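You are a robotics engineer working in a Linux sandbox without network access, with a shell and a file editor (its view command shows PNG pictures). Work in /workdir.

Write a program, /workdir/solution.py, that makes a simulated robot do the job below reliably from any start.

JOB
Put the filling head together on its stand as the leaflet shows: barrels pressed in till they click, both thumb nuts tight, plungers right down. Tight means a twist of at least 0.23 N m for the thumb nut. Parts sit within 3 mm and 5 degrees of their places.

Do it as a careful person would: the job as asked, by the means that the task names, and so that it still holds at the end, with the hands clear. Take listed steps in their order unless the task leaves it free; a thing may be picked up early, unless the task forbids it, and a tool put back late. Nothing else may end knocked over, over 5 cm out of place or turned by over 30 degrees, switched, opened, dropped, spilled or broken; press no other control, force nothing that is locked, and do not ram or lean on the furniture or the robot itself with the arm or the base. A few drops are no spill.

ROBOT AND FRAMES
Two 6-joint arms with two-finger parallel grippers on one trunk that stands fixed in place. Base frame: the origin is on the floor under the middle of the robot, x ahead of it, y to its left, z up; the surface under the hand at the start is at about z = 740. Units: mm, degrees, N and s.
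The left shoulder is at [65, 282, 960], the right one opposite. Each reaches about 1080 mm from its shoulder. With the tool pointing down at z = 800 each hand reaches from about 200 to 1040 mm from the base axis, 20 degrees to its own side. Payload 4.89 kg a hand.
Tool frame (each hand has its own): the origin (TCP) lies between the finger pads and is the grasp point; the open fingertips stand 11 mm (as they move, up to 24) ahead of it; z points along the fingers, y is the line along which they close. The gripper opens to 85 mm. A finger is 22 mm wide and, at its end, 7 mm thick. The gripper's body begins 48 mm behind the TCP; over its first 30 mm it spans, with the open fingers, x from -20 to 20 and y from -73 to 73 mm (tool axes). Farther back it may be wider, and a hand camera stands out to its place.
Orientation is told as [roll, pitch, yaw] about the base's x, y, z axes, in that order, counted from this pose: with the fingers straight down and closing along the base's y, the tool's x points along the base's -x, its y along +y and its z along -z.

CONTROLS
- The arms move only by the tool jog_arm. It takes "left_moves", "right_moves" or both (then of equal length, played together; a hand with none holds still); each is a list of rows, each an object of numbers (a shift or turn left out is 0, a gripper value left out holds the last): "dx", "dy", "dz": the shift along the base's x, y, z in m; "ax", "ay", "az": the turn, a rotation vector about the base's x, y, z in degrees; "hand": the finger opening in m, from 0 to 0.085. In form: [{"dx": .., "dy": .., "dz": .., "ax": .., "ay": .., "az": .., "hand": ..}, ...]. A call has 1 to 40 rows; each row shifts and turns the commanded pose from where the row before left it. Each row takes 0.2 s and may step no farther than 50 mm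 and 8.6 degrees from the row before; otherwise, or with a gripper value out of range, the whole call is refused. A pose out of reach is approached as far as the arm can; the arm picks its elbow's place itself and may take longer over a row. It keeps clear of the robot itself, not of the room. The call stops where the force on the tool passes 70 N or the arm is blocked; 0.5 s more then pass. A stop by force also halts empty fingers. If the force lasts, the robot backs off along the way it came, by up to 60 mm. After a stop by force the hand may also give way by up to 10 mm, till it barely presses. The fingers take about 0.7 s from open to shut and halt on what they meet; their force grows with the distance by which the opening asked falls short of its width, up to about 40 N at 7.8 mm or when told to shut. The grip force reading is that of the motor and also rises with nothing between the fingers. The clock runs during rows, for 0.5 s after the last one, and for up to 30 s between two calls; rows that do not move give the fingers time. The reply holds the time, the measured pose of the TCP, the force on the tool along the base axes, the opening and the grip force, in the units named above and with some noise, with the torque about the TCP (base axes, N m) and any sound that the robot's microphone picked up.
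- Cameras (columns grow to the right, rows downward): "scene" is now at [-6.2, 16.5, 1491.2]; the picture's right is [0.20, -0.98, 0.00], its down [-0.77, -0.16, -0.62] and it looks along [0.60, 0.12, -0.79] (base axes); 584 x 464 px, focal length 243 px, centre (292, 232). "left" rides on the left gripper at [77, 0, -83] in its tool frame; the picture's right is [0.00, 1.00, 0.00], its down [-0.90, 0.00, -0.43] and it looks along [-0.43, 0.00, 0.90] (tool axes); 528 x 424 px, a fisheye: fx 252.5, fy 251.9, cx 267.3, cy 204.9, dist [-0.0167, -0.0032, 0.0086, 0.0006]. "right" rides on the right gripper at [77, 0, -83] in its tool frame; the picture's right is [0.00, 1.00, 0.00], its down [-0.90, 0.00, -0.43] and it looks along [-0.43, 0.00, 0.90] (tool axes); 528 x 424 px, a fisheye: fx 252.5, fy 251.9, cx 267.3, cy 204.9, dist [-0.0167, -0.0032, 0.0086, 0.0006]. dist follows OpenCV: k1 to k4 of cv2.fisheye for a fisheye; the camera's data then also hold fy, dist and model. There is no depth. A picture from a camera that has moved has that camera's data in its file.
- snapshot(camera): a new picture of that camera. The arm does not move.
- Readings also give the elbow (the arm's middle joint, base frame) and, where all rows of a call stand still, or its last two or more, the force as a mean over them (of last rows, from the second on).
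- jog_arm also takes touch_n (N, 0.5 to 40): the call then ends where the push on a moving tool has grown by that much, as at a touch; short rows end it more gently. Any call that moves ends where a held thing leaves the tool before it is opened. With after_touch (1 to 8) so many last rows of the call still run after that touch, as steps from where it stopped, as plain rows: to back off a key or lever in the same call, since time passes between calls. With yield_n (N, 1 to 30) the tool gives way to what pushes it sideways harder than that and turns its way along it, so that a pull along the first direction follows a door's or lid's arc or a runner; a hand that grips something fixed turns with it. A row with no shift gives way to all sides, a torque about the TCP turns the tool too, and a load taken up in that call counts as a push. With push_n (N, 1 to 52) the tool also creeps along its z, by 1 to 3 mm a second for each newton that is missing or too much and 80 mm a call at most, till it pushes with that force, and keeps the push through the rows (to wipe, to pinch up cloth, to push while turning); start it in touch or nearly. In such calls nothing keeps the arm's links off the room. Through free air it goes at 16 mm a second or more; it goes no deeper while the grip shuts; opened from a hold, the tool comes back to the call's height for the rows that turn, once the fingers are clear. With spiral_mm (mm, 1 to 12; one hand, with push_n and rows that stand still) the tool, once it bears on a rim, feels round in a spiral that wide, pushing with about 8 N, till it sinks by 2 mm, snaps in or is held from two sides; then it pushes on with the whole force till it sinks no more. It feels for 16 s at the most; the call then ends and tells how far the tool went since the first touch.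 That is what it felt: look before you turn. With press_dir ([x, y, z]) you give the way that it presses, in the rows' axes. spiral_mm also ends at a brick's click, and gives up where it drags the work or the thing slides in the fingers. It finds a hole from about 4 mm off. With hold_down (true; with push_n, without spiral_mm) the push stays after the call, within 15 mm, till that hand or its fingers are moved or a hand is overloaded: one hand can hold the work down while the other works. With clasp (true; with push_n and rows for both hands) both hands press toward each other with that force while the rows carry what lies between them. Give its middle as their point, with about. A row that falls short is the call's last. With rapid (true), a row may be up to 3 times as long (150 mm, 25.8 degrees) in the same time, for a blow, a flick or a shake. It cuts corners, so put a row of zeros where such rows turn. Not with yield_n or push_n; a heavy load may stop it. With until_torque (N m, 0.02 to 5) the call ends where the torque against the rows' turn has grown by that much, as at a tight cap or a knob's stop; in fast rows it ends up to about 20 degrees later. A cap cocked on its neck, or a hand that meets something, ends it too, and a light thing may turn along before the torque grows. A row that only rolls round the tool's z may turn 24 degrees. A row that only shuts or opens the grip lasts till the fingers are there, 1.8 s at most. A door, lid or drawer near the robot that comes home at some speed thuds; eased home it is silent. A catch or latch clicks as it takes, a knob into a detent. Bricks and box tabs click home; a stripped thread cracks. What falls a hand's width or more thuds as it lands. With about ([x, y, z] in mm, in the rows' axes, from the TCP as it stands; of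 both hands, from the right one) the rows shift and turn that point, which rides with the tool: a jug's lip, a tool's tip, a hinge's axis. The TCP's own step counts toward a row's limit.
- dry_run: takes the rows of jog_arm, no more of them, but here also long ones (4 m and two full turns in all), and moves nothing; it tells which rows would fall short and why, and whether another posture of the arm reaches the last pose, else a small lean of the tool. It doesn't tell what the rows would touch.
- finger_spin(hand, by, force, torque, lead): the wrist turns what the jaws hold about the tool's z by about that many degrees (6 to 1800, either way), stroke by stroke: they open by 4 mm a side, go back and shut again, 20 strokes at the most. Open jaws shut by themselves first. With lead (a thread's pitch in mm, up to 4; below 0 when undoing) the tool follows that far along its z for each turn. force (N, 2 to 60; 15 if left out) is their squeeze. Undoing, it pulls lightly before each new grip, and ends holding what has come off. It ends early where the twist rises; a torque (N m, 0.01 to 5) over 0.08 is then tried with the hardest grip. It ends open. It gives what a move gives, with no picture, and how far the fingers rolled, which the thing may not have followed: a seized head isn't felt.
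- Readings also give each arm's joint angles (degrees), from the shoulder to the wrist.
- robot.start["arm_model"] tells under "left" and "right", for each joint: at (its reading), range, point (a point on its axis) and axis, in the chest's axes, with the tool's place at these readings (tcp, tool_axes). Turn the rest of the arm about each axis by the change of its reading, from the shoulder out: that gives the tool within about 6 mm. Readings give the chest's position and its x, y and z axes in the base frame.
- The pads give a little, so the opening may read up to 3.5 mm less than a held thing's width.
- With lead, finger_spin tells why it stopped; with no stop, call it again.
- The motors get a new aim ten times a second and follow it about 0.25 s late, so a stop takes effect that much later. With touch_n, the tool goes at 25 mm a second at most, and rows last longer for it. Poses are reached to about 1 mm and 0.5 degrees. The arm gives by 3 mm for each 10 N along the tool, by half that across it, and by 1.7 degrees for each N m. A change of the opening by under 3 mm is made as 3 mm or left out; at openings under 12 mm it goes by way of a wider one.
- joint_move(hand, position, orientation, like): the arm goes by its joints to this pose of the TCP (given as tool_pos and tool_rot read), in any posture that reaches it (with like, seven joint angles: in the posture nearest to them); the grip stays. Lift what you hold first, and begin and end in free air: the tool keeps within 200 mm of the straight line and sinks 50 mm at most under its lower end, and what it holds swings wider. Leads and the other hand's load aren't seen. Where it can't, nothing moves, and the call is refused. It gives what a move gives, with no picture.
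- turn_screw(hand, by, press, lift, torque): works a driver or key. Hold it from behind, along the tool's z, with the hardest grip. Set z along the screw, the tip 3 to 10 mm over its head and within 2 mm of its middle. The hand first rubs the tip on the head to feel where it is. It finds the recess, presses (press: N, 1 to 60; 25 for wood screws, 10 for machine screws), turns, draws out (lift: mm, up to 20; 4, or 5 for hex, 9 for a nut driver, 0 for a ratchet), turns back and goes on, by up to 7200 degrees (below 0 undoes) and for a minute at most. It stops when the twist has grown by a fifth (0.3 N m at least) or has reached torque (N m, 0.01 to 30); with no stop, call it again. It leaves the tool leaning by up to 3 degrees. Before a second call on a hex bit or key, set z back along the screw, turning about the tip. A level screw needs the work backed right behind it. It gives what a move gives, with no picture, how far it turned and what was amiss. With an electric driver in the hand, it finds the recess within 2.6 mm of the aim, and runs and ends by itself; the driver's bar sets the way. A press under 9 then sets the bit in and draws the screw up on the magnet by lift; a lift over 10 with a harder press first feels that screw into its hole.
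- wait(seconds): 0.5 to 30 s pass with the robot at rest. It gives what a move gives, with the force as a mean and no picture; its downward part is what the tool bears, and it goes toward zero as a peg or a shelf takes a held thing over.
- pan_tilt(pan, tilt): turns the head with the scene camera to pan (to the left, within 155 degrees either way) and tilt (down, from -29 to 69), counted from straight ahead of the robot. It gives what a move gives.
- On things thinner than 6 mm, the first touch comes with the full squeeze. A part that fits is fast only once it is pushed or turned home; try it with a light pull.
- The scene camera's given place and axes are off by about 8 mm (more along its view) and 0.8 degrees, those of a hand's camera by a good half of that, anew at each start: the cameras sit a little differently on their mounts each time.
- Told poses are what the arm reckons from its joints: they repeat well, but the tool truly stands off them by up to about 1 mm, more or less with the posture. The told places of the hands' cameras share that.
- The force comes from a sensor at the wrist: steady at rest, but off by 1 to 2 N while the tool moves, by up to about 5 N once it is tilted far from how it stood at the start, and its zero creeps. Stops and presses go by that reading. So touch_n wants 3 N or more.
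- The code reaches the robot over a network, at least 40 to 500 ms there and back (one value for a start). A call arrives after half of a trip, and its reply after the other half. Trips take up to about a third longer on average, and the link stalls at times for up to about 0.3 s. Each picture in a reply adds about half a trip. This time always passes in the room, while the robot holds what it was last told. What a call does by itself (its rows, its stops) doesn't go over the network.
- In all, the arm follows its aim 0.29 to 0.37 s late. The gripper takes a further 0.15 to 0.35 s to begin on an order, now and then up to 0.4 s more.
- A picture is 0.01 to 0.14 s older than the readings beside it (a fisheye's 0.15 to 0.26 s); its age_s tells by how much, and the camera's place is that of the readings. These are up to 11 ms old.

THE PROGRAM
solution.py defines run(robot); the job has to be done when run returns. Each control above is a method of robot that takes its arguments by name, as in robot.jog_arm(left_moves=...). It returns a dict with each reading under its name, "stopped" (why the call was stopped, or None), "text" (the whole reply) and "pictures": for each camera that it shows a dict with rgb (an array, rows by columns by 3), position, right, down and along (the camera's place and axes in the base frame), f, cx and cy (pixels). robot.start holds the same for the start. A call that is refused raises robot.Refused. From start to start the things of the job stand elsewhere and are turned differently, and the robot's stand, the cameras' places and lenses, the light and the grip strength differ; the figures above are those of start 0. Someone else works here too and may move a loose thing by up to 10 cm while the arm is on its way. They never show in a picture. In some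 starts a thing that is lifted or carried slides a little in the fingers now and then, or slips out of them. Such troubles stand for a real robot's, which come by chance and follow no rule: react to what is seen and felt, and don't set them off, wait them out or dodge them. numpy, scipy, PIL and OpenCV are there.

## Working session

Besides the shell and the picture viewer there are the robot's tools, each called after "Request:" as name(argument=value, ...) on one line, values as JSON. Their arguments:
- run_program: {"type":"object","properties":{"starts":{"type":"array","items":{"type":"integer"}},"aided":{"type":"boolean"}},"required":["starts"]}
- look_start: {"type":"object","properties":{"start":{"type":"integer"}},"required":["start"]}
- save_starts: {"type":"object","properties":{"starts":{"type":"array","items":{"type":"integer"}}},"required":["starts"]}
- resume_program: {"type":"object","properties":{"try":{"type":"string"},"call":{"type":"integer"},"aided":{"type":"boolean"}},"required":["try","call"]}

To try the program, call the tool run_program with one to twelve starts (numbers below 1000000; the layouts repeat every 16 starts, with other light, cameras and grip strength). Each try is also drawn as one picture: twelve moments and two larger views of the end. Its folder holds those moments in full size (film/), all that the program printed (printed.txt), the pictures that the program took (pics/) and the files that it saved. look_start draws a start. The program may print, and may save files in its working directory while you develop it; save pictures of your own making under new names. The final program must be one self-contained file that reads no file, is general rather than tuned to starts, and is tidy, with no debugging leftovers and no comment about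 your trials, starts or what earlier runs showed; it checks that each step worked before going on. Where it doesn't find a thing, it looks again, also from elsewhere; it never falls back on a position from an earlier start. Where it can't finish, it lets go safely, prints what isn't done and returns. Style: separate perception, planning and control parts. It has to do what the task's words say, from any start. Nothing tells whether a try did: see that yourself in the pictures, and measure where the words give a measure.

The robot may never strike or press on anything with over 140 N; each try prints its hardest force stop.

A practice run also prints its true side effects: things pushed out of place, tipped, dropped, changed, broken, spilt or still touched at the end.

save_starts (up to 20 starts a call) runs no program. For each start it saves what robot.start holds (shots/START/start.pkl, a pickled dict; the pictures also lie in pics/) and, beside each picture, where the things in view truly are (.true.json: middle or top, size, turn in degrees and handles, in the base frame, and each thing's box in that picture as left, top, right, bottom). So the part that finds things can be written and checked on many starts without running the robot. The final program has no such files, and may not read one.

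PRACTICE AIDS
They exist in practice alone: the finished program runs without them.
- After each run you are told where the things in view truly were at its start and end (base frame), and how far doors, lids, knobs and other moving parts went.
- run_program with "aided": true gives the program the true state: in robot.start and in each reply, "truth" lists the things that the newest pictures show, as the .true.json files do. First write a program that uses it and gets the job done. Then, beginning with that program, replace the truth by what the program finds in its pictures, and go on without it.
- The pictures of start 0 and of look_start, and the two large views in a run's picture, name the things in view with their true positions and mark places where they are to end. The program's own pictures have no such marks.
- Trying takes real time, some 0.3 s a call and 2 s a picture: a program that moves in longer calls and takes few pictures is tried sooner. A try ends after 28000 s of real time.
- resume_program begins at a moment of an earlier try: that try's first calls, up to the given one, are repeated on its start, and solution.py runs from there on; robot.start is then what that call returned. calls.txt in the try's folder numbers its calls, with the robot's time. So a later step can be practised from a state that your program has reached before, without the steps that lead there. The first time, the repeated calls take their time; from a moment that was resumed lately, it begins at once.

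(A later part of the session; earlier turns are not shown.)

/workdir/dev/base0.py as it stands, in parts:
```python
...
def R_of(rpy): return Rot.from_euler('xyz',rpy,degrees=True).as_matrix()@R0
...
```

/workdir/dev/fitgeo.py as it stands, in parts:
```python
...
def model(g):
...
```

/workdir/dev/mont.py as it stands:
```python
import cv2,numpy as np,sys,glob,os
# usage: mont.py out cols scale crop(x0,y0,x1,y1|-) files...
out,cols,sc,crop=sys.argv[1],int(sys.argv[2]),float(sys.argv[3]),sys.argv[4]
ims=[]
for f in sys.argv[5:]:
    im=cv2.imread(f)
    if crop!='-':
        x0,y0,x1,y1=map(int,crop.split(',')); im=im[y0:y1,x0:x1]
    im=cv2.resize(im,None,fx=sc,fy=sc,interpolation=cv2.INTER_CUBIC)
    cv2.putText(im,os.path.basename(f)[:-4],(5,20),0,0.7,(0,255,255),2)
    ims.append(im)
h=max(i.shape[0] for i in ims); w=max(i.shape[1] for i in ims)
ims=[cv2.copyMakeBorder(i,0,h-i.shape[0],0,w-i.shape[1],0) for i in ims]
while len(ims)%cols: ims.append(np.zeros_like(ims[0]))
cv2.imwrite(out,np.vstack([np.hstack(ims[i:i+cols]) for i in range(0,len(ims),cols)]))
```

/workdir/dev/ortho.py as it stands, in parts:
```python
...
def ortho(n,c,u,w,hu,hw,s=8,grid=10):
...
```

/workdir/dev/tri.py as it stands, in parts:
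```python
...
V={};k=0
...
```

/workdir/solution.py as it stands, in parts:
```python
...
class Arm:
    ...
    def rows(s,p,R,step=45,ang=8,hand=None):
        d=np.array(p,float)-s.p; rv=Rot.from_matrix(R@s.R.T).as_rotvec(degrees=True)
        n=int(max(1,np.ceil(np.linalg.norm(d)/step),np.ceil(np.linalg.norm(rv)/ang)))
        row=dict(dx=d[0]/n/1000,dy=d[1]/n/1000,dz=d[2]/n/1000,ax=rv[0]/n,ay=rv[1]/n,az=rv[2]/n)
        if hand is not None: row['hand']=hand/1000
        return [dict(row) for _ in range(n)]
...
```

View /workdir/tmp/a.png

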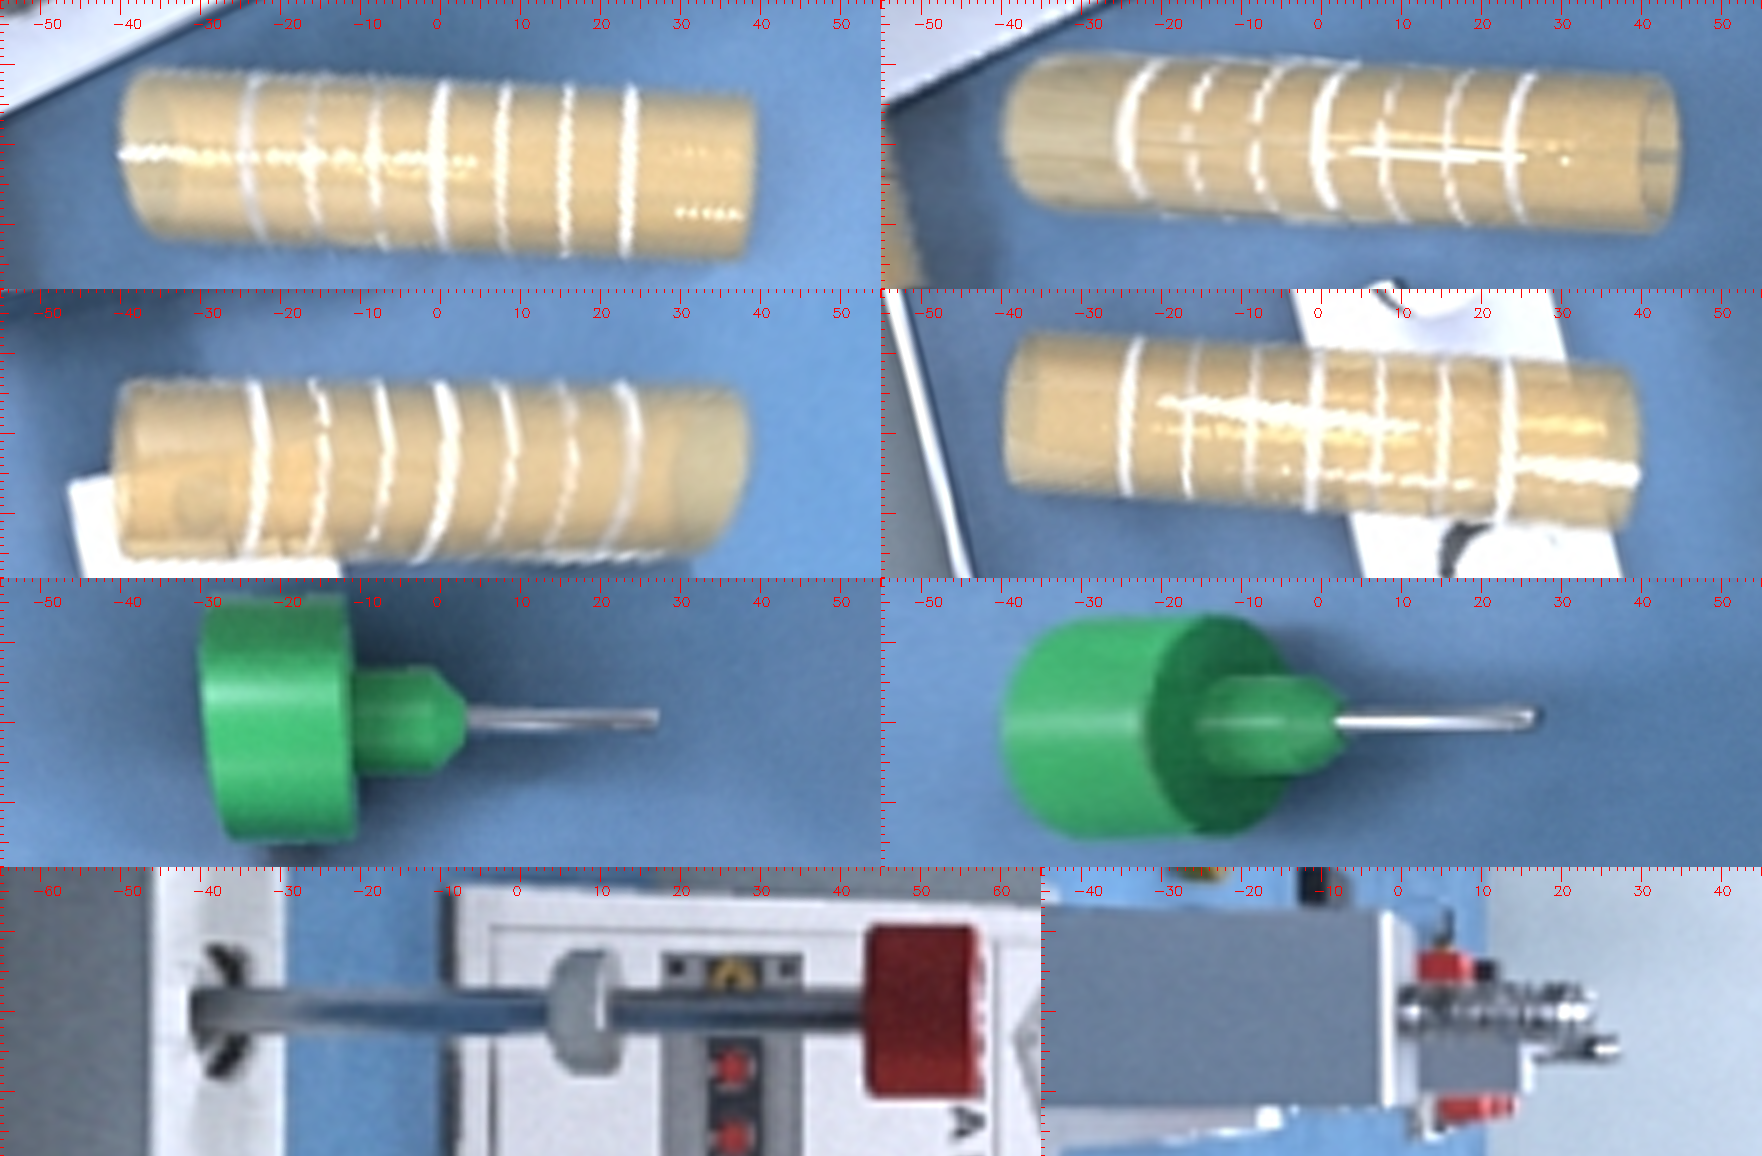

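```bash
cd /workdir
mkdir -p src; cat > src/a_math.py <<'EOF'
import time

import cv2
import numpy as np
from scipy.optimize import least_squares
from scipy.spatial.transform import Rotation

X, Y, Z = np.eye(3)
TOOL_DOWN = np.diag([-1.0, 1.0, -1.0])


def unit(v):
    v = np.asarray(v, float)
    return v / (np.linalg.norm(v, axis=-1, keepdims=True) + 1e-12)


def turn(rotvec_deg):
    return Rotation.from_rotvec(np.asarray(rotvec_deg, float), degrees=True).as_matrix()


def rotvec(matrix):
    return Rotation.from_matrix(matrix).as_rotvec(degrees=True)


def heading(deg):
    return np.array([np.cos(np.radians(deg)), np.sin(np.radians(deg)), 0.0])


def angle(a, b):
    return float(np.degrees(np.arccos(np.clip(unit(a) @ unit(b), -1, 1))))


def angle_about(a, b, axis):
    return float(np.degrees(np.arctan2(np.cross(a, b) @ axis, a @ b - (a @ axis) * (b @ axis))))


def wrap(deg):
    return (deg + 180.0) % 360.0 - 180.0


def swing(a, b):
    """The shortest rotation that takes direction a to direction b."""
    return turn(unit(np.cross(a, b)) * angle(a, b))


def axes_from(z, y):
    """Right-handed axes (as columns) with this z and, as nearly as can be, this y."""
    z = unit(z)
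    x = unit(np.cross(y, z))
    return np.column_stack([x, np.cross(z, x), z])


def axes_along(z):
    return axes_from(z, X if abs(z[0]) < 0.8 else Y)


class Pose:
    """A rigid placement: position p in mm, and axes as the columns of R."""

    def __init__(self, p=(0, 0, 0), R=None):
        self.p = np.array(p, float)
        self.R = np.eye(3) if R is None else np.array(R, float)

    def __mul__(self, other):
        return Pose(self.p + self.R @ other.p, self.R @ other.R)

    def inverse(self):
        return Pose(-self.R.T @ self.p, self.R.T)

    def to_world(self, points):
        return np.asarray(points, float) @ self.R.T + self.p

    def to_local(self, points):
        return (np.asarray(points, float) - self.p) @ self.R

    def shifted(self, shift):
        return Pose(self.p + shift, self.R)

    def nudged(self, step):
        """Moved by step[:3] (mm) and turned by step[3:] (degrees), both in its own axes."""
        return self * Pose(step[:3], turn(step[3:6]))

    @property
    def axis(self):
        return self.R[:, 2]


EOF
cat > src/k_arm.py <<'EOF'
class ArmModel:
    """Closed-form kinematics of one arm, in the posture that it starts in (elbow up)."""

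    JOINTS = (0, 1, 3, 4, 5, 6)

    def __init__(self, model, chest):
        point = np.array(model["point"]) + chest
        axis = np.array(model["axis"])
        tool = Pose(np.array(model["tcp"]) + chest, np.array(model["tool_axes"]).T)
        side = unit(axis[1])
        self.base = point[0]
        self.wrist_to_tcp = (tool.p - point[5]) @ tool.axis
        wrist = tool.p - self.wrist_to_tcp * tool.axis
        self.offsets = [(q - self.base) @ side for q in (point[1], point[4], wrist)]
        self.upper, self.fore, self.link = (
            np.linalg.norm(np.cross(b - a, side))
            for a, b in ((point[1], point[3]), (point[3], point[4]), (point[4], wrist)))
        self.limits = np.array(model["range"])[list(self.JOINTS)]
        angles, _, own_axes = self._solve(tool)
        self.signs = np.sign(np.sum(axis[list(self.JOINTS)] * own_axes, axis=1))
        self.zeros = np.array(model["at"])[list(self.JOINTS)] - self.signs * angles

    def _solve(self, tool):
        wrist = tool.p - self.wrist_to_tcp * tool.axis
        flat = (wrist - self.base)[:2]
        if np.hypot(*flat) < abs(self.offsets[2]) + 60:
            return None
        azimuth = np.degrees(np.arctan2(flat[1], flat[0]) - np.arcsin(self.offsets[2] / np.hypot(*flat)))
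        out, side = heading(azimuth), heading(azimuth + 90)
        link = unit(np.cross(tool.axis, side))
        knuckle = wrist - self.link * link
        span = knuckle - self.base - self.offsets[2] * side
        reach = np.linalg.norm(span)
        if not 150 < reach < self.upper + self.fore - 12:
            return None
        lift = np.arccos((self.upper ** 2 + reach ** 2 - self.fore ** 2) / (2 * self.upper * reach))
        upper = turn(-np.degrees(lift) * side) @ span * (self.upper / reach)
        angles = np.array([
            azimuth, angle_about(out, upper, side), angle_about(upper, span - upper, side),
            angle_about(span - upper, link, side), angle_about(side, tool.axis, link),
            angle_about(link, tool.R[:, 0], tool.axis)])
        shoulder, fore = (self.base + offset * side for offset in self.offsets[:2])
        outward = np.sign(self.offsets[2]) * side
        limbs = [(shoulder, shoulder + upper, 62), (fore + upper, fore + span, 48),
                 (fore + span - 15 * outward, knuckle, 52), (knuckle - 15 * link, wrist, 52),
                 (wrist - 15 * tool.axis, wrist + 60 * tool.axis, 48)]
        return angles, limbs, np.array([Z, side, side, side, link, tool.axis])

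    def posture(self, tool):
        """Joint angles and limbs (capsules: end, end, radius), or None where the pose is out of reach."""
        solved = self._solve(tool)
        if solved is None:
            return None
        middle = self.limits.mean(axis=1)
        joints = middle + wrap(self.zeros + self.signs * solved[0] - middle)
        if np.any(joints < self.limits[:, 0] + 4) or np.any(joints > self.limits[:, 1] - 4):
            return None
        if not 25 < abs(joints[4]) < 155:
            return None
        return joints, solved[1]


EOF
cat src/a_math.py src/k_arm.py > /tmp/t.py; cat >> /tmp/t.py <<'EOF'
import pickle
s=pickle.load(open('shots/0/start.pkl','rb'))
def tp(p,rpy): return Pose(p,Rotation.from_euler('xyz',rpy,degrees=True).as_matrix()@TOOL_DOWN)
A={h:ArmModel(s['arm_model'][h],s['chest position']) for h in('left','right')}
for h in A: print({k:np.round(v,1) for k,v in vars(A[h]).items() if k!='limits'})
for i in (1,8,14):
    s=pickle.load(open(f'shots/{i}/start.pkl','rb'))
    for h in A: print(np.round(A[h].posture(tp(s[h+'_tool_pos'],s[h+'_tool_rot']))[0],1),s[h+'_joint angles'])
for t in (45,55,65,75):
  for y in(0,180):
    R=turn([0,-t,0])@turn([0,0,y])@TOOL_DOWN
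    r=A['left'].posture(Pose([614,65,827],R)); print(t,y,r and np.round(r[0]),r and [round(min(a[2],b[2])-c-740) for a,b,c in r[1]])
EOF
python3 /tmp/t.py
```

```text
{'base': array([ 60. , 420.1, 960. ]), 'wrist_to_tcp': np.float64(242.0), 'offsets': array([-138.,   -7., -134.]), 'upper': np.float64(425.1), 'fore': np.float64(392.1), 'link': np.float64(100.0), 'signs': array([-1.,  1.,  1., -1.,  1., -1.]), 'zeros': array([  -0.,   90.,   -0.,   90.,  180., -180.])}
{'base': array([  60. , -419.9,  960. ]), 'wrist_to_tcp': np.float64(242.0), 'offsets': array([138. ,   7. , 133.9]), 'upper': np.float64(425.0), 'fore': np.float64(392.0), 'link': np.float64(100.0), 'signs': array([ 1.,  1.,  1., -1., -1.,  1.]), 'zeros': array([  0.,  90.,  -0.,  90.,  -0., 180.])}
[ 7.3 -2.1 99.3 97.3 90.   7.3] [7.3, -2.1, 0.0, 99.2, 97.2, 90.0, 7.4]
[ 9.3 10.2 85.4 95.7 90.   9.4] [9.3, 10.3, 0.0, 85.4, 95.6, 90.0, 9.4]
[ 1.  18.8 79.4 98.2 90.   1. ] [1.0, 18.8, 0.0, 79.4, 98.2, 90.0, 1.1]
[  3.6  -5.6 103.6  98.1  90.    3.6] [3.6, -5.6, 0.0, 103.7, 98.1, 90.0, 3.6]
[12.6 15.7 80.  95.7 90.  12.6] [12.5, 15.7, 0.0, 80.0, 95.7, 90.0, 12.5]
[-11.2   8.2  92.  100.2  90.  -11.2] [-11.2, 8.2, 0.0, 92.0, 100.2, 90.0, -11.2]
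45 0 [ 28.  39. 117. 197. 109.  21.] [158, 144, 140, 130, 168]
45 180 [  28.   39.  117.  197.  109. -159.] [158, 144, 140, 130, 168]
55 0 [ 29.  45. 117. 213. 114.  18.] [158, 100, 96, 84, 143]
55 180 [  29.   45.  117.  213.  114. -162.] [158, 100, 96, 84, 143]
65 0 [ 31.  52. 115. 229. 118.  14.] [158, 53, 49, 36, 116]
65 180 [  31.   52.  115.  229.  118. -166.] [158, 53, 49, 36, 116]
75 0 [ 32.  59. 112. 243. 120.   9.] [158, 6, 2, -12, 86]
75 180 [  32.   59.  112.  243.  120. -171.] [158, 6, 2, -12, 86]
```

```bash
cd /workdir; cat > dev/exp_base.py <<'EOF'
import pickle
def tp(p,rpy): return Pose(p,Rotation.from_euler('xyz',rpy,degrees=True).as_matrix()@TOOL_DOWN)
def split(R):
    sw=swing(-Z,R[:,2]); return rotvec(sw), angle_about(Y,(sw.T@R)[:,1],Z)
class H:
    last=None
    def __init__(s,robot,h):
        s.r=robot;s.h=h; H.last=H.last or robot.start; s.m=ArmModel(MODEL[h],[0,0,960])
    @property
    def pose(s): return tp(H.last[s.h+'_tool_pos'],H.last[s.h+'_tool_rot'])
    def log(s,tag,rep):
        H.last=rep; h=s.h
        extra=[l for l in rep['text'].split('\n') if not l.startswith(('left','right','chest','head','clock'))]
        print(tag,'t',rep['clock'],rep[h+'_tool_pos'],rep[h+'_tool_rot'],'F',rep[h+'_ft_force'],'T',rep[h+'_torque'],'w',rep[h+'_width'],rep[h+'_finger_force'],'|',rep['stopped'],extra or '')
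        return rep
    def jog(s,rows,tag='jog',**kw): return s.log(tag,s.r.jog_arm(**{s.h+'_moves':rows},**kw))
    def path(s,a,b,step,ang):
        t0,r0=split(a.R);t1,r1=split(b.R)
        for k in (0,1,-1):
            dr=wrap(r1-r0)+360*k
            n=int(max(1,np.ceil(np.linalg.norm(b.p-a.p)/step),np.ceil((np.linalg.norm(t1-t0)+abs(dr))/ang)))
            P=[Pose(a.p+(b.p-a.p)*u,turn(t0+(t1-t0)*u)@turn([0,0,r0+dr*u])@TOOL_DOWN) for u in np.arange(n+1)/n]
            q=[s.m.posture(p) for p in P]
            if all(q) and np.abs(np.diff([x[0] for x in q],axis=0)).max()<40: return P
        raise RuntimeError('no path')
    def go(s,*goals,step=45,ang=8,hand=None,still=0,tag='go',**kw):
        a=s.pose; rows=[]
        for b in goals:
            P=s.path(a,b,step,ang); a=b
            for u,v in zip(P,P[1:]):
                rows.append(dict(zip(('dx','dy','dz','ax','ay','az'),map(float,np.r_[(v.p-u.p)/1000,rotvec(v.R@u.R.T)]))))
        if hand is not None: rows[0]['hand']=hand/1000
        rows+=[{}]*still
        for i in range(0,len(rows),40):
            rep=s.jog(rows[i:i+40],tag,**kw)
            if rep['stopped']: break
        print('      err',np.round(s.pose.p-b.p,1),np.round(rotvec(s.pose.R@b.R.T),1))
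        return rep
    def grip(s,w): return s.jog([{'hand':w/1000}],'grip')
    def snap(s,name):
        rep=s.r.snapshot(camera=s.h); p=rep['pictures'][s.h]; print('snap',name)
        pickle.dump(dict(pic=p,rep={k:v for k,v in H.last.items() if k!='pictures'},truth=rep.get('truth')),open(name+'.pkl','wb'))
        if 'truth' in rep: s.truth(rep)
        return rep
    def truth(s,rep,near=130):
        T=rep['truth']; T=T['things'] if isinstance(T,dict) else T
        for t in T:
            if np.linalg.norm(np.array(t['centre'])-s.pose.p)<near: print('      ',t['name'],t['centre'],t['yaw'],t['tilt'],t['foot_top_z'])
def tilted(point,d,alpha,depth,cam_top=True):
    z=d*np.sin(np.radians(alpha))-Z*np.cos(np.radians(alpha)); y=np.cross(Z,d)
    R=axes_from(z,y)
    if (R[:,0]@d>0)==cam_top: R=axes_from(z,-y)
    return Pose(np.array(point)-depth*z,R)
def placing(grasp,point,d,goal,az):
    """tool pose that puts `point` at goal with d pointing down, tool pointing along azimuth az"""
    R=swing(d,-Z)@grasp.R; R=turn([0,0,angle_about(R[:,2],heading(az),Z)])@R
    return Pose(np.array(goal)-R@grasp.to_local(point),R)
EOF
python3 - <<'EOF'
import pickle
s=pickle.load(open('/workdir/shots/0/start.pkl','rb'))
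open('/workdir/dev/exp_base.py','a').write('MODEL='+repr(s['arm_model'])+'\n')
EOF
cat src/a_math.py src/k_arm.py dev/exp_base.py > solution.py; cat >> solution.py <<'EOF'
O=np.array([624,65,740.])
def run(robot):
    L=H(robot,'left'); R=H(robot,'right')
    # look at the left gripper from the right one
    L.go(tp([480,150,1050],[0,0,90]))
    R.go(tp([480,-10,1100],[0,-60,90]),still=1); R.snap('g85')
    L.grip(28); R.snap('g28')
    L.go(tp([480,150,1050],[0,0,0]),still=1); R.snap('gside')
    R.go(tp([500,-400,1100],[0,0,0]))
    for k,(c,az,top) in enumerate((([426,327,754],89.5,True),([477,228,754],-102,False),([715,349,754],-73,True))):
        d=heading(az); pt=np.array(c)-24*d
        g=tilted(pt,d,35,16.3,top)
        L.go(L.pose.shifted([0,0,max(0,950-L.pose.p[2])]),Pose([g.p[0],g.p[1],950],g.R),g.shifted(-40*g.axis),hand=44,still=1); L.snap(f'n{k}_pre')
        L.go(g,step=10,touch_n=6,tag='down')
        L.grip(0); L.snap(f'n{k}_got')
        L.go(L.pose.shifted([0,0,30]),step=15); 
        pl=placing(g,pt,d,O+[0,42*(1-k),72+13+2.5],(15,0,-15)[k] if top else 0)
        L.go(Pose([g.p[0],g.p[1],960],g.R),Pose(pl.p+[-30,0,130],pl.R),pl.shifted([0,0,45]),still=1); L.snap(f'n{k}_over')
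        L.go(pl.shifted([0,0,45]),still=1,tag='fix')
        L.go(pl,step=5,touch_n=5,tag='in'); L.snap(f'n{k}_in')
        L.grip(36); 
        L.go(L.pose.shifted(-45*pl.axis),step=15,still=1); L.snap(f'n{k}_out')
    d=heading(118); pt=np.array([578,367,751.])+12*d; d=-d
    g=tilted(pt,d,35,20,True)
    L.go(L.pose.shifted([0,0,max(0,950-L.pose.p[2])]),Pose([g.p[0],g.p[1],950],g.R),g.shifted(-40*g.axis),hand=38,still=1); L.snap(f'b_pre')
    L.go(g,step=10,touch_n=6,tag='down')
    L.grip(0); L.snap(f'b_got')
    L.go(L.pose.shifted([0,0,30]),step=15); 
    pl=placing(g,pt,d,O+[0,0,72+16+52],0)
    L.go(Pose([g.p[0],g.p[1],960],g.R),Pose(pl.p+[-30,0,100],pl.R),pl.shifted([0,0,5]),still=1); L.snap(f'b_over')
    L.go(pl.shifted([0,0,5]),still=1,tag='fix')
    L.go(pl.shifted([0,0,-20]),step=2,touch_n=4,tag='in'); L.snap(f'b_in')
    for i in range(12):
        rep=L.jog([{'dz':-0.001},{},{}],'push')
        if rep['left_ft_force'][2]>38: break
    L.snap('b_pushed')
    L.go(L.pose.shifted([0,0,6]),step=2,touch_n=5,tag='pull')
    L.grip(32); L.go(L.pose.shifted(-45*pl.axis),step=15,still=1); L.snap(f'b_out')
EOF
```

```text
(no output)
```

Request:
run_program(starts=[0], aided=true)

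```text
start 0: the program crashed; ended at 105 s after 44 calls; force stops 0; side effects: w nozzle2 is still touched; picture: runs/004_start0/film.png
truly, at the start (base frame, mm): filling nozzle middle [426.0, 327.0, 754.0], turned 89.0 degrees; dosing plunger middle [634.0, -106.0, 803.0], turned -90.0 degrees; filling nozzle middle [477.0, 228.0, 754.0], turned -102.0 degrees; dosing plunger middle [634.0, -150.0, 803.0], turned -90.0 degrees; filling nozzle middle [715.0, 349.0, 754.0], turned -73.0 degrees; dosing plunger middle [634.0, -194.0, 803.0], turned -90.0 degrees; guide plate middle [504.0, 65.0, 760.0], turned -90.0 degrees; dosing barrel middle [578.0, 367.0, 751.0], turned -150.0 degrees; dosing barrel middle [614.0, 298.0, 755.0], turned 164.0 degrees; dosing barrel middle [662.0, 213.0, 754.0], turned 7.0 degrees; thumb nut middle [418.0, 40.0, 748.0], turned 92.0 degrees; thumb nut middle [546.0, -166.0, 748.0], turned -134.0 degrees; battery cell middle [629.0, -348.0, 778.0], turned -90.0 degrees; battery cell middle [629.0, -392.0, 778.0], turned -90.0 degrees; cell cover middle [539.0, -370.0, 748.0], turned -90.0 degrees; leaflet middle [878.0, 26.0, 873.0], turned -92.0 degrees
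truly, at the end (base frame, mm): filling nozzle middle [624.0, 107.0, 801.0], turned -160.0 degrees; dosing plunger middle [634.0, -106.0, 803.0], turned -90.0 degrees; filling nozzle middle [542.0, 76.0, 767.0], turned 79.0 degrees; dosing plunger middle [634.0, -150.0, 803.0], turned -90.0 degrees; filling nozzle middle [715.0, 349.0, 784.0], turned -124.0 degrees; dosing plunger middle [634.0, -194.0, 803.0], turned -90.0 degrees; guide plate middle [504.0, 65.0, 760.0], turned -90.0 degrees; dosing barrel middle [578.0, 367.0, 751.0], turned -150.0 degrees; dosing barrel middle [614.0, 298.0, 755.0], turned 164.0 degrees; dosing barrel middle [662.0, 213.0, 754.0], turned 7.0 degrees; thumb nut middle [418.0, 40.0, 748.0], turned 92.0 degrees; thumb nut middle [546.0, -166.0, 748.0], turned -134.0 degrees; battery cell middle [629.0, -392.0, 778.0], turned -90.0 degrees; battery cell middle [629.0, -348.0, 778.0], turned -90.0 degrees; cell cover middle [539.0, -370.0, 748.0], turned -90.0 degrees; vaporiser body middle [569.0, -540.0, 778.0], turned -90.0 degrees
, -55.3, -0.5] F [0.0, 0.5, 0.1] T [0.01, -0.15, -0.08] w 26.5 40.4 | stopped in row 3 (left hand): the force on the tool changed by as much as was asked; the commanded pose now lies on the row's line, as far along as the tool got ["stopped in row 3 (left hand): the force on the tool changed by as much as was asked; the commanded pose now lies on the row's line, as far along as the tool got"]
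      err [ 0.1  0.1 41.6] [ 0.1 -0.3 -0.3]
snap n1_in
       filling nozzle [624.0, 107.0, 801.0] -160.0 0 [774.0, 828.0]
       filling nozzle [632.0, 66.0, 839.0] 178.0 2 [812.0, 866.0]
grip t 88.0 [610.6, 65.1, 878.3] [0.2, -55.3, -0.5] F [-0.1, 0.8, -0.9] T [0.0, -0.08, -0.1] w 35.6 0.0 | None ['heard: thud']
go t 90.0 [573.9, 65.0, 904.4] [-0.2, -54.9, 0.3] F [-0.1, 0.8, -1.2] T [0.0, -0.13, -0.12] w 35.6 0.1 | None 
      err [ 0.2 -0.1  0.3] [-0.2  0.4  0.5]
snap n1_out
       filling nozzle [624.0, 107.0, 801.0] -160.0 0 [774.0, 828.0]
go t 96.5 [697.6, 403.2, 799.9] [-0.2, -35.1, -73.0] F [0.2, 0.2, -0.3] T [-0.1, 0.08, -0.01] w 43.7 0.0 | None 
      err [-0.9  0.4 -0.2] [-0.1  0.1 -0.1]
snap n2_pre
       filling nozzle [715.0, 349.0, 754.0] -73.0 89 [739.0, 768.0]
down t 99.8 [705.8, 380.5, 767.1] [0.4, -35.1, -73.3] F [0.4, 0.2, -0.2] T [-0.09, 0.13, -0.01] w 43.7 0.1 | None 
      err [ 0.6 -0.4 -0.3] [-0.  -0.3 -0.1]
grip t 102.3 [705.8, 380.8, 767.1] [0.4, -35.1, -73.3] F [0.1, 0.6, -0.4] T [-0.16, 0.09, 0.0] w 28.1 39.4 | None 
snap n2_got
       filling nozzle [715.0, 349.0, 754.0] -124.0 89 [739.0, 769.0]
       dosing barrel [578.0, 367.0, 751.0] -150.0 90 [740.0, 762.0]
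       dosing barrel [614.0, 298.0, 755.0] 164.0 84 [739.0, 770.0]
go t 104.4 [705.3, 380.8, 797.3] [0.4, -35.1, -73.3] F [0.5, 0.1, -0.9] T [-0.11, 0.12, -0.04] w 28.1 40.0 | None 
      err [-0.5  0.   0.2] [0. 0. 0.]
Traceback (most recent call last):
  File "solution.py", line 225, in run
    L.go(Pose([g.p[0],g.p[1],960],g.R),Pose(pl.p+[-30,0,130],pl.R),pl.shifted([0,0,45]),still=1); L.snap(f'n{k}_over')
    ~~~~^^^^^^^^^^^^^^^^^^^^^^^^^^^^^^^^^^^^^^^^^^^^^^^^^^^^^^^^^^^^^^^^^^^^^^^^^^^^^^^^^^^^^^^^
  File "solution.py", line 178, in go
    P=s.path(a,b,step,ang); a=b
  File "solution.py", line 174, in path
    raise RuntimeError('no path')
RuntimeError: no path
```

```bash
cd /workdir; cut -c1-190 runs/004_start0/printed.txt | sed -n 8,75p; ls runs/004_start0; cat > dev/pk.py <<'EOF'
import sys,pickle,cv2,os,subprocess
run,cols,sc,crop=sys.argv[1:5]; fs=[]
os.makedirs('/tmp/pk',exist_ok=True)
for n in sys.argv[5:]:
    d=pickle.load(open(f'{run}/{n}.pkl','rb')); f=f'/tmp/pk/{n}.png'; cv2.imwrite(f,d['pic']['rgb'][:,:,::-1]); fs.append(f)
subprocess.run(['python3','dev/mont.py','tmp/a.png',cols,sc,crop]+fs)
EOF
python3 dev/pk.py runs/004_start0 4 1.4 90,50,440,370 g85 g28 gside n0_pre n0_got n0_over n0_in n0_out n1_got n1_over n1_in n2_got
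```

```text
go t 15.8 [479.6, 149.3, 1050.8] [-0.3, 0.0, 0.0] F [0.0, -0.1, -0.1] T [-0.01, 0.02, 0.0] w 28.1 0.2 | None 
      err [-0.4 -0.7  0.8] [-0.3  0.   0. ]
snap gside
go t 21.5 [500.7, -399.3, 1101.3] [0.1, -0.1, 0.0] F [-0.3, 0.4, 0.0] T [-0.06, -0.05, 0.0] w 85.3 0.0 | None 
      err [0.7 0.7 1.3] [ 0.1 -0.1  0. ]
go t 27.3 [424.4, 269.9, 799.1] [0.2, -35.4, 89.4] F [-0.4, 0.1, 0.6] T [-0.03, -0.1, -0.04] w 43.9 0.0 | None 
      err [-1.1 -0.8 -1. ] [0.4 0.2 0. ]
snap n0_pre
       filling nozzle [426.0, 327.0, 754.0] 89.0 89 [739.0, 768.0]
       filling nozzle [477.0, 228.0, 754.0] -102.0 89 [739.0, 768.0]
down t 30.5 [426.2, 293.9, 768.2] [0.1, -34.8, 89.5] F [-0.8, -0.1, 0.3] T [0.03, -0.17, -0.07] w 43.9 0.0 | None 
      err [0.5 0.2 0.8] [-0.2  0.1  0.1]
grip t 32.3 [426.2, 294.0, 768.1] [0.1, -34.8, 89.5] F [-0.6, -0.2, 0.3] T [0.02, -0.14, -0.06] w 28.1 39.6 | None 
snap n0_got
       filling nozzle [426.0, 328.0, 754.0] 172.0 89 [739.0, 769.0]
       filling nozzle [477.0, 228.0, 754.0] -102.0 89 [739.0, 768.0]
go t 34.3 [426.0, 294.0, 797.7] [0.1, -34.8, 89.5] F [-0.6, -0.1, 0.0] T [0.03, -0.13, -0.08] w 28.1 39.7 | None 
      err [-0.2  0.  -0.4] [0. 0. 0.]
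go t 43.5 [569.7, 117.3, 967.3] [20.3, 48.6, -135.9] F [-0.6, 1.2, -1.3] T [-0.01, -0.15, -0.17] w 28.1 40.4 | None 
go t 46.0 [611.7, 102.6, 883.3] [0.1, 55.1, -164.9] F [-0.4, 0.9, -1.0] T [0.03, -0.13, -0.13] w 28.1 39.9 | None 
      err [ 0.6 -0.9  1.5] [-0.  -0.1  0. ]
snap n0_over
       filling nozzle [625.0, 106.0, 850.0] -161.0 1 [822.0, 877.0]
fix t 48.2 [611.5, 103.4, 881.8] [0.1, 55.1, -164.9] F [-0.3, 0.7, -1.2] T [0.04, -0.14, -0.08] w 28.1 39.5 | None 
      err [ 0.4 -0.1 -0. ] [-0.  -0.1  0. ]
in t 51.1 [610.7, 103.5, 843.1] [0.0, 55.0, -165.0] F [-1.1, 0.8, -1.5] T [0.07, -0.14, -0.1] w 28.1 39.8 | stopped in row 9 (left hand): the force on the tool changed by as much as was aske
      err [-0.4 -0.   6.3] [ 0. -0.  0.]
snap n0_in
       filling nozzle [625.0, 107.0, 810.0] -161.0 1 [782.0, 837.0]
grip t 53.3 [610.9, 103.5, 843.5] [0.0, 54.8, -164.9] F [-0.9, 0.6, -1.1] T [0.05, -0.19, -0.12] w 35.9 0.1 | None 
go t 55.2 [575.8, 94.1, 868.9] [0.0, 54.8, -164.9] F [-0.4, 0.7, -0.9] T [0.06, -0.13, -0.13] w 35.9 0.1 | None 
      err [ 0.5  0.1 -0.4] [0. 0. 0.]
snap n0_out
       filling nozzle [624.0, 107.0, 801.0] -160.0 0 [774.0, 828.0]
go t 65.0 [491.9, 249.6, 950.0] [-14.0, 27.9, 56.7] F [0.2, 0.1, -0.5] T [-0.1, 0.08, 0.01] w 43.9 0.1 | None 
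go t 67.7 [489.7, 284.1, 800.3] [0.2, 35.0, 78.1] F [0.0, 0.2, -0.3] T [-0.12, 0.08, 0.04] w 43.9 0.0 | None 
      err [1.  1.  0.2] [ 0.   0.2 -0. ]
snap n1_pre
       filling nozzle [477.0, 228.0, 754.0] -102.0 89 [739.0, 768.0]
down t 70.8 [485.1, 266.0, 775.1] [0.0, 34.9, 78.1] F [0.1, -0.2, 0.0] T [-0.11, 0.1, -0.01] w 43.9 0.0 | stopped in row 5 (left hand): the force on the tool changed by as much as was asked;
      err [1.2 5.4 7.7] [ 0.1 -0.   0.1]
grip t 73.4 [485.9, 266.2, 775.7] [-0.5, 34.8, 77.7] F [0.0, -0.3, 2.4] T [-0.08, -0.03, 0.0] w 26.5 39.9 | None 
snap n1_got
       filling nozzle [477.0, 228.0, 754.0] 175.0 90 [739.0, 769.0]
go t 75.6 [485.3, 266.3, 805.5] [-0.2, 34.9, 77.9] F [0.1, 0.3, -0.6] T [-0.15, 0.08, 0.0] w 26.5 39.9 | None 
      err [-0.6  0.1 -0.2] [-0.   0.3  0. ]
go t 82.1 [610.9, 65.1, 882.4] [0.0, -54.8, 0.2] F [-0.5, 0.6, -0.5] T [-0.01, -0.05, -0.09] w 26.5 39.5 | None 
      err [0.3 0.1 0.6] [-0.   0.2  0.2]
snap n1_over
       filling nozzle [624.0, 107.0, 801.0] -160.0 0 [774.0, 828.0]
       filling nozzle [632.0, 66.0, 843.0] 178.0 2 [815.0, 870.0]
fix t 84.2 [610.7, 64.8, 881.3] [0.2, -55.2, -0.5] F [-0.4, 0.6, -0.5] T [0.01, -0.06, -0.07] w 26.5 39.9 | None 
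      err [ 0.1 -0.2 -0.5] [ 0.1 -0.2 -0.3]
in t 85.8 [610.7, 65.1, 878.4] [0.2, -55.3, -0.5] F [0.0, 0.5, 0.1] T [0.01, -0.15, -0.08] w 26.5 40.4 | stopped in row 3 (left hand): the force on the tool changed by as much as was asked; 
      err [ 0.1  0.1 41.6] [ 0.1 -0.3 -0.3]
snap n1_in
       filling nozzle [624.0, 107.0, 801.0] -160.0 0 [774.0, 828.0]
       filling nozzle [632.0, 66.0, 839.0] 178.0 2 [812.0, 866.0]
grip t 88.0 [610.6, 65.1, 878.3] [0.2, -55.3, -0.5] F [-0.1, 0.8, -0.9] T [0.0, -0.08, -0.1] w 35.6 0.0 | None ['heard: thud']
go t 90.0 [573.9, 65.0, 904.4] [-0.2, -54.9, 0.3] F [-0.1, 0.8, -1.2] T [0.0, -0.13, -0.12] w 35.6 0.1 | None 
      err [ 0.2 -0.1  0.3] [-0.2  0.4  0.5]
snap n1_out
       filling nozzle [624.0, 107.0, 801.0] -160.0 0 [774.0, 828.0]
go t 96.5 [697.6, 403.2, 799.9] [-0.2, -35.1, -73.0] F [0.2, 0.2, -0.3] T [-0.1, 0.08, -0.01] w 43.7 0.0 | None 
      err [-0.9  0.4 -0.2] [-0.1  0.1 -0.1]
snap n2_pre
       filling nozzle [715.0, 349.0, 754.0] -73.0 89 [739.0, 768.0]
down t 99.8 [705.8, 380.5, 767.1] [0.4, -35.1, -73.3] F [0.4, 0.2, -0.2] T [-0.09, 0.13, -0.01] w 43.7 0.1 | None 
calls.txt
film
film.png
g28.pkl
g85.pkl
gside.pkl
n0_got.pkl
n0_in.pkl
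n0_out.pkl
n0_over.pkl
n0_pre.pkl
n1_got.pkl
n1_in.pkl
n1_out.pkl
n1_over.pkl
n1_pre.pkl
n2_got.pkl
n2_pre.pkl
pics
printed.txt
solution.py
```

View /workdir/tmp/a.png

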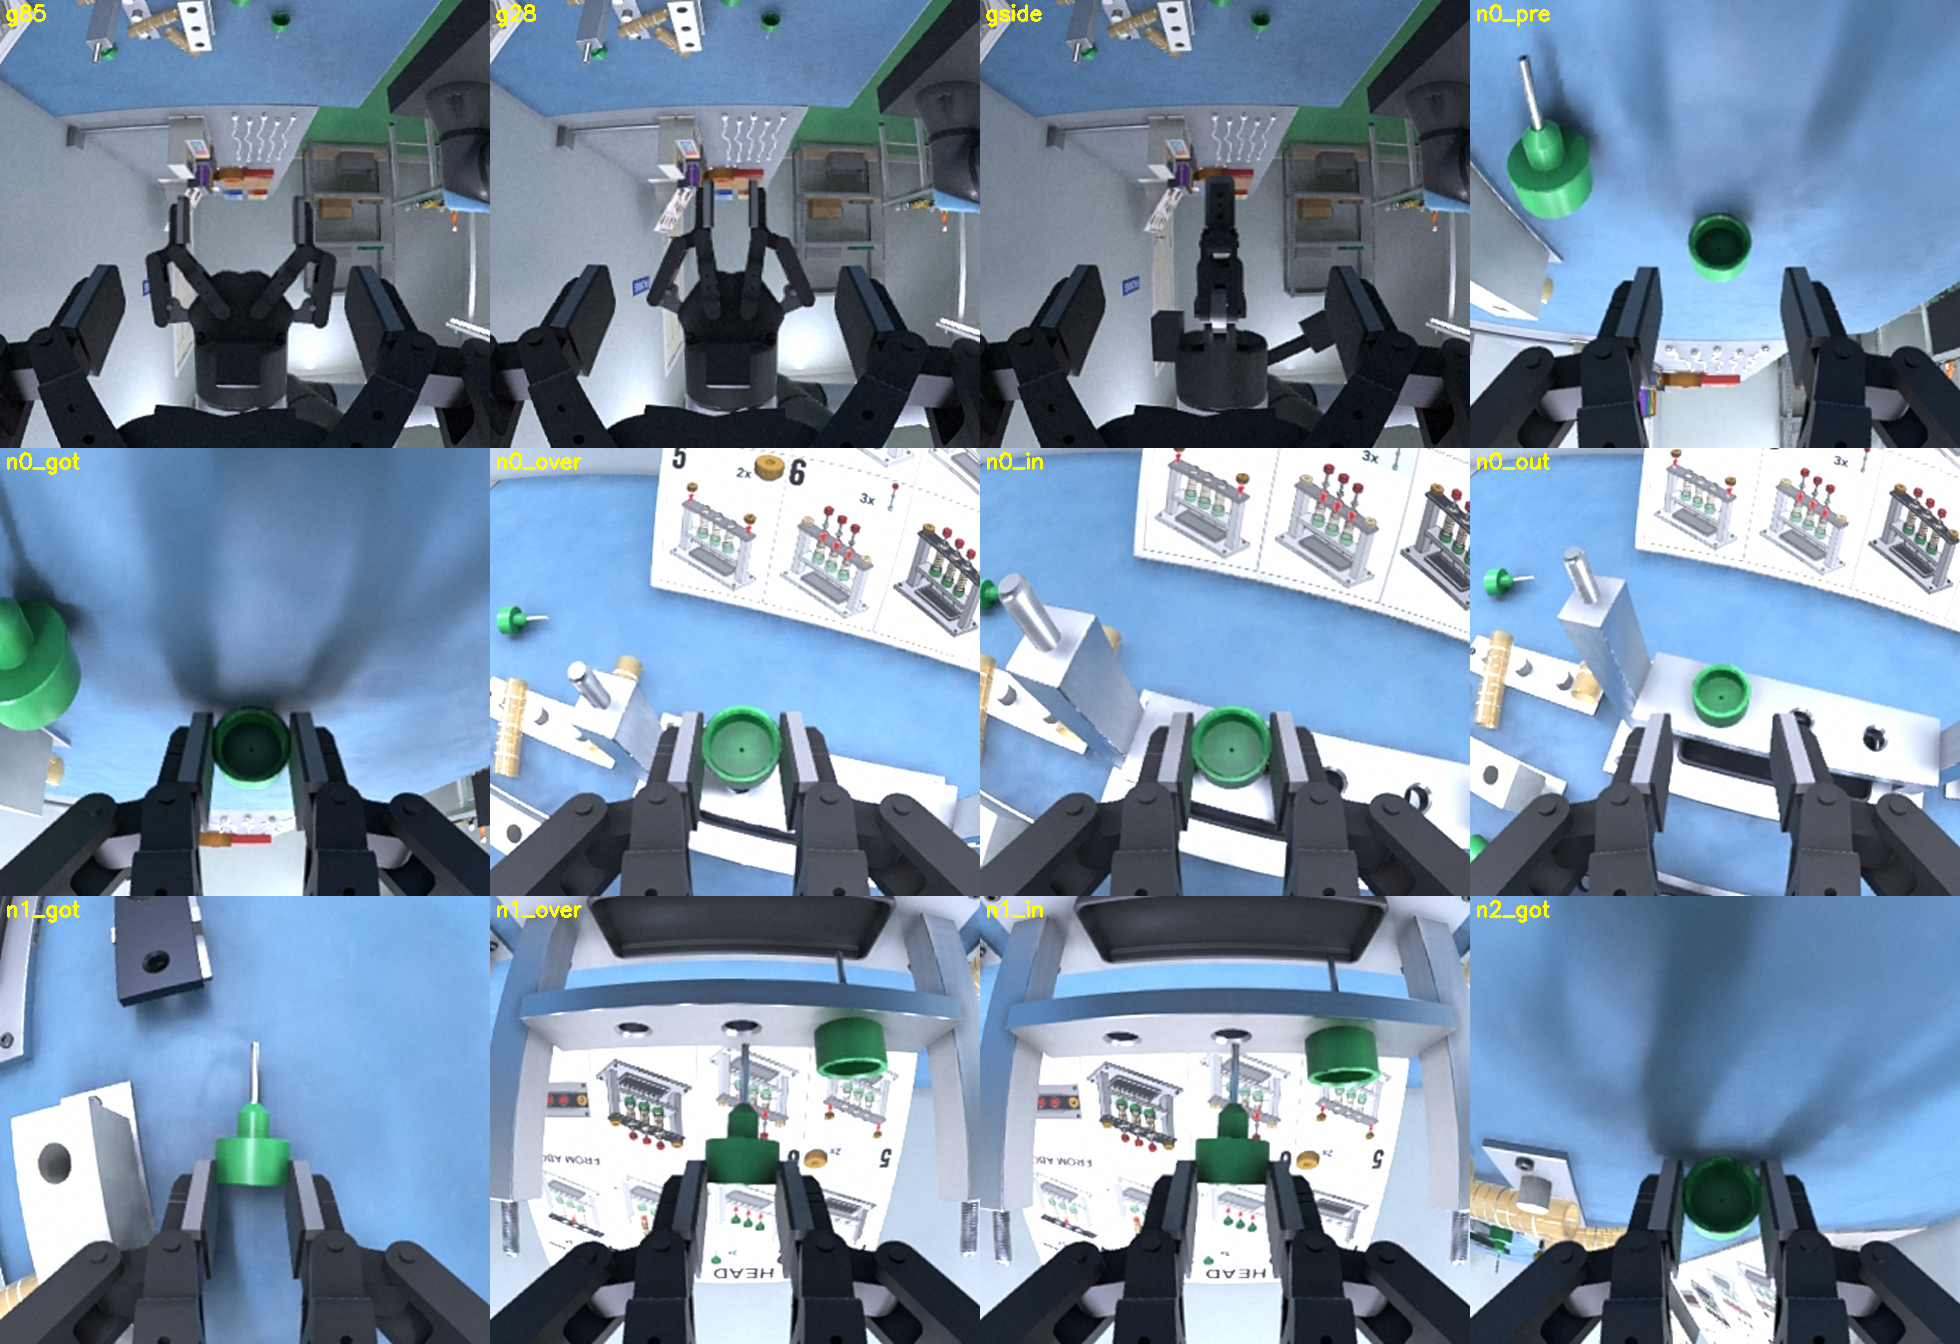

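```bash
cd /workdir; cat > dev/gr.py <<'EOF'
import sys; sys.path.insert(0,'dev')
from ortho import *
ims=[]
for n,u,off in(('g85',1,0),('g28',1,0),('gside',0,0)):
    d=pickle.load(open(f'runs/004_start0/{n}.pkl','rb')); r=d['rep']; R=R_of(r['right_tool_rot'])
    im=(255*(d['pic']['rgb'][:,:,::-1]/255.)**.55).astype(np.uint8)
    V[n]=dict(h='right',im=im,c=r['right_tool_pos']+R@[77,0,-83],Rc=R@np.array([[0,1,0],[-.9028,0,-.43],[-.43,0,.9028]]).T)
    RL=R_of(r['left_tool_rot']); print(RL.T@(V[n]['c']-r['left_tool_pos']))
    im=ortho(n,np.array(r['left_tool_pos'])+RL@[0,0,-70],RL[:,u],RL[:,2],100 if u==0 else 90,110,s=3)
    for k in range(-110,111,10): cv2.putText(im,str(k-70),(16,(k+110)*3+4),0,.35,(0,0,255),1)
    ims.append(im)
cv2.imwrite('tmp/a.png',cv2.resize(np.hstack(ims),None,fx=1.15,fy=1.15))
EOF
python3 dev/gr.py
```

```text
[270.85992679  -0.39276922 -22.57136051]
[270.75845633  -0.54533012 -22.27178907]
[-1.17761330e-02 -2.69396493e+02 -2.16055369e+01]
```

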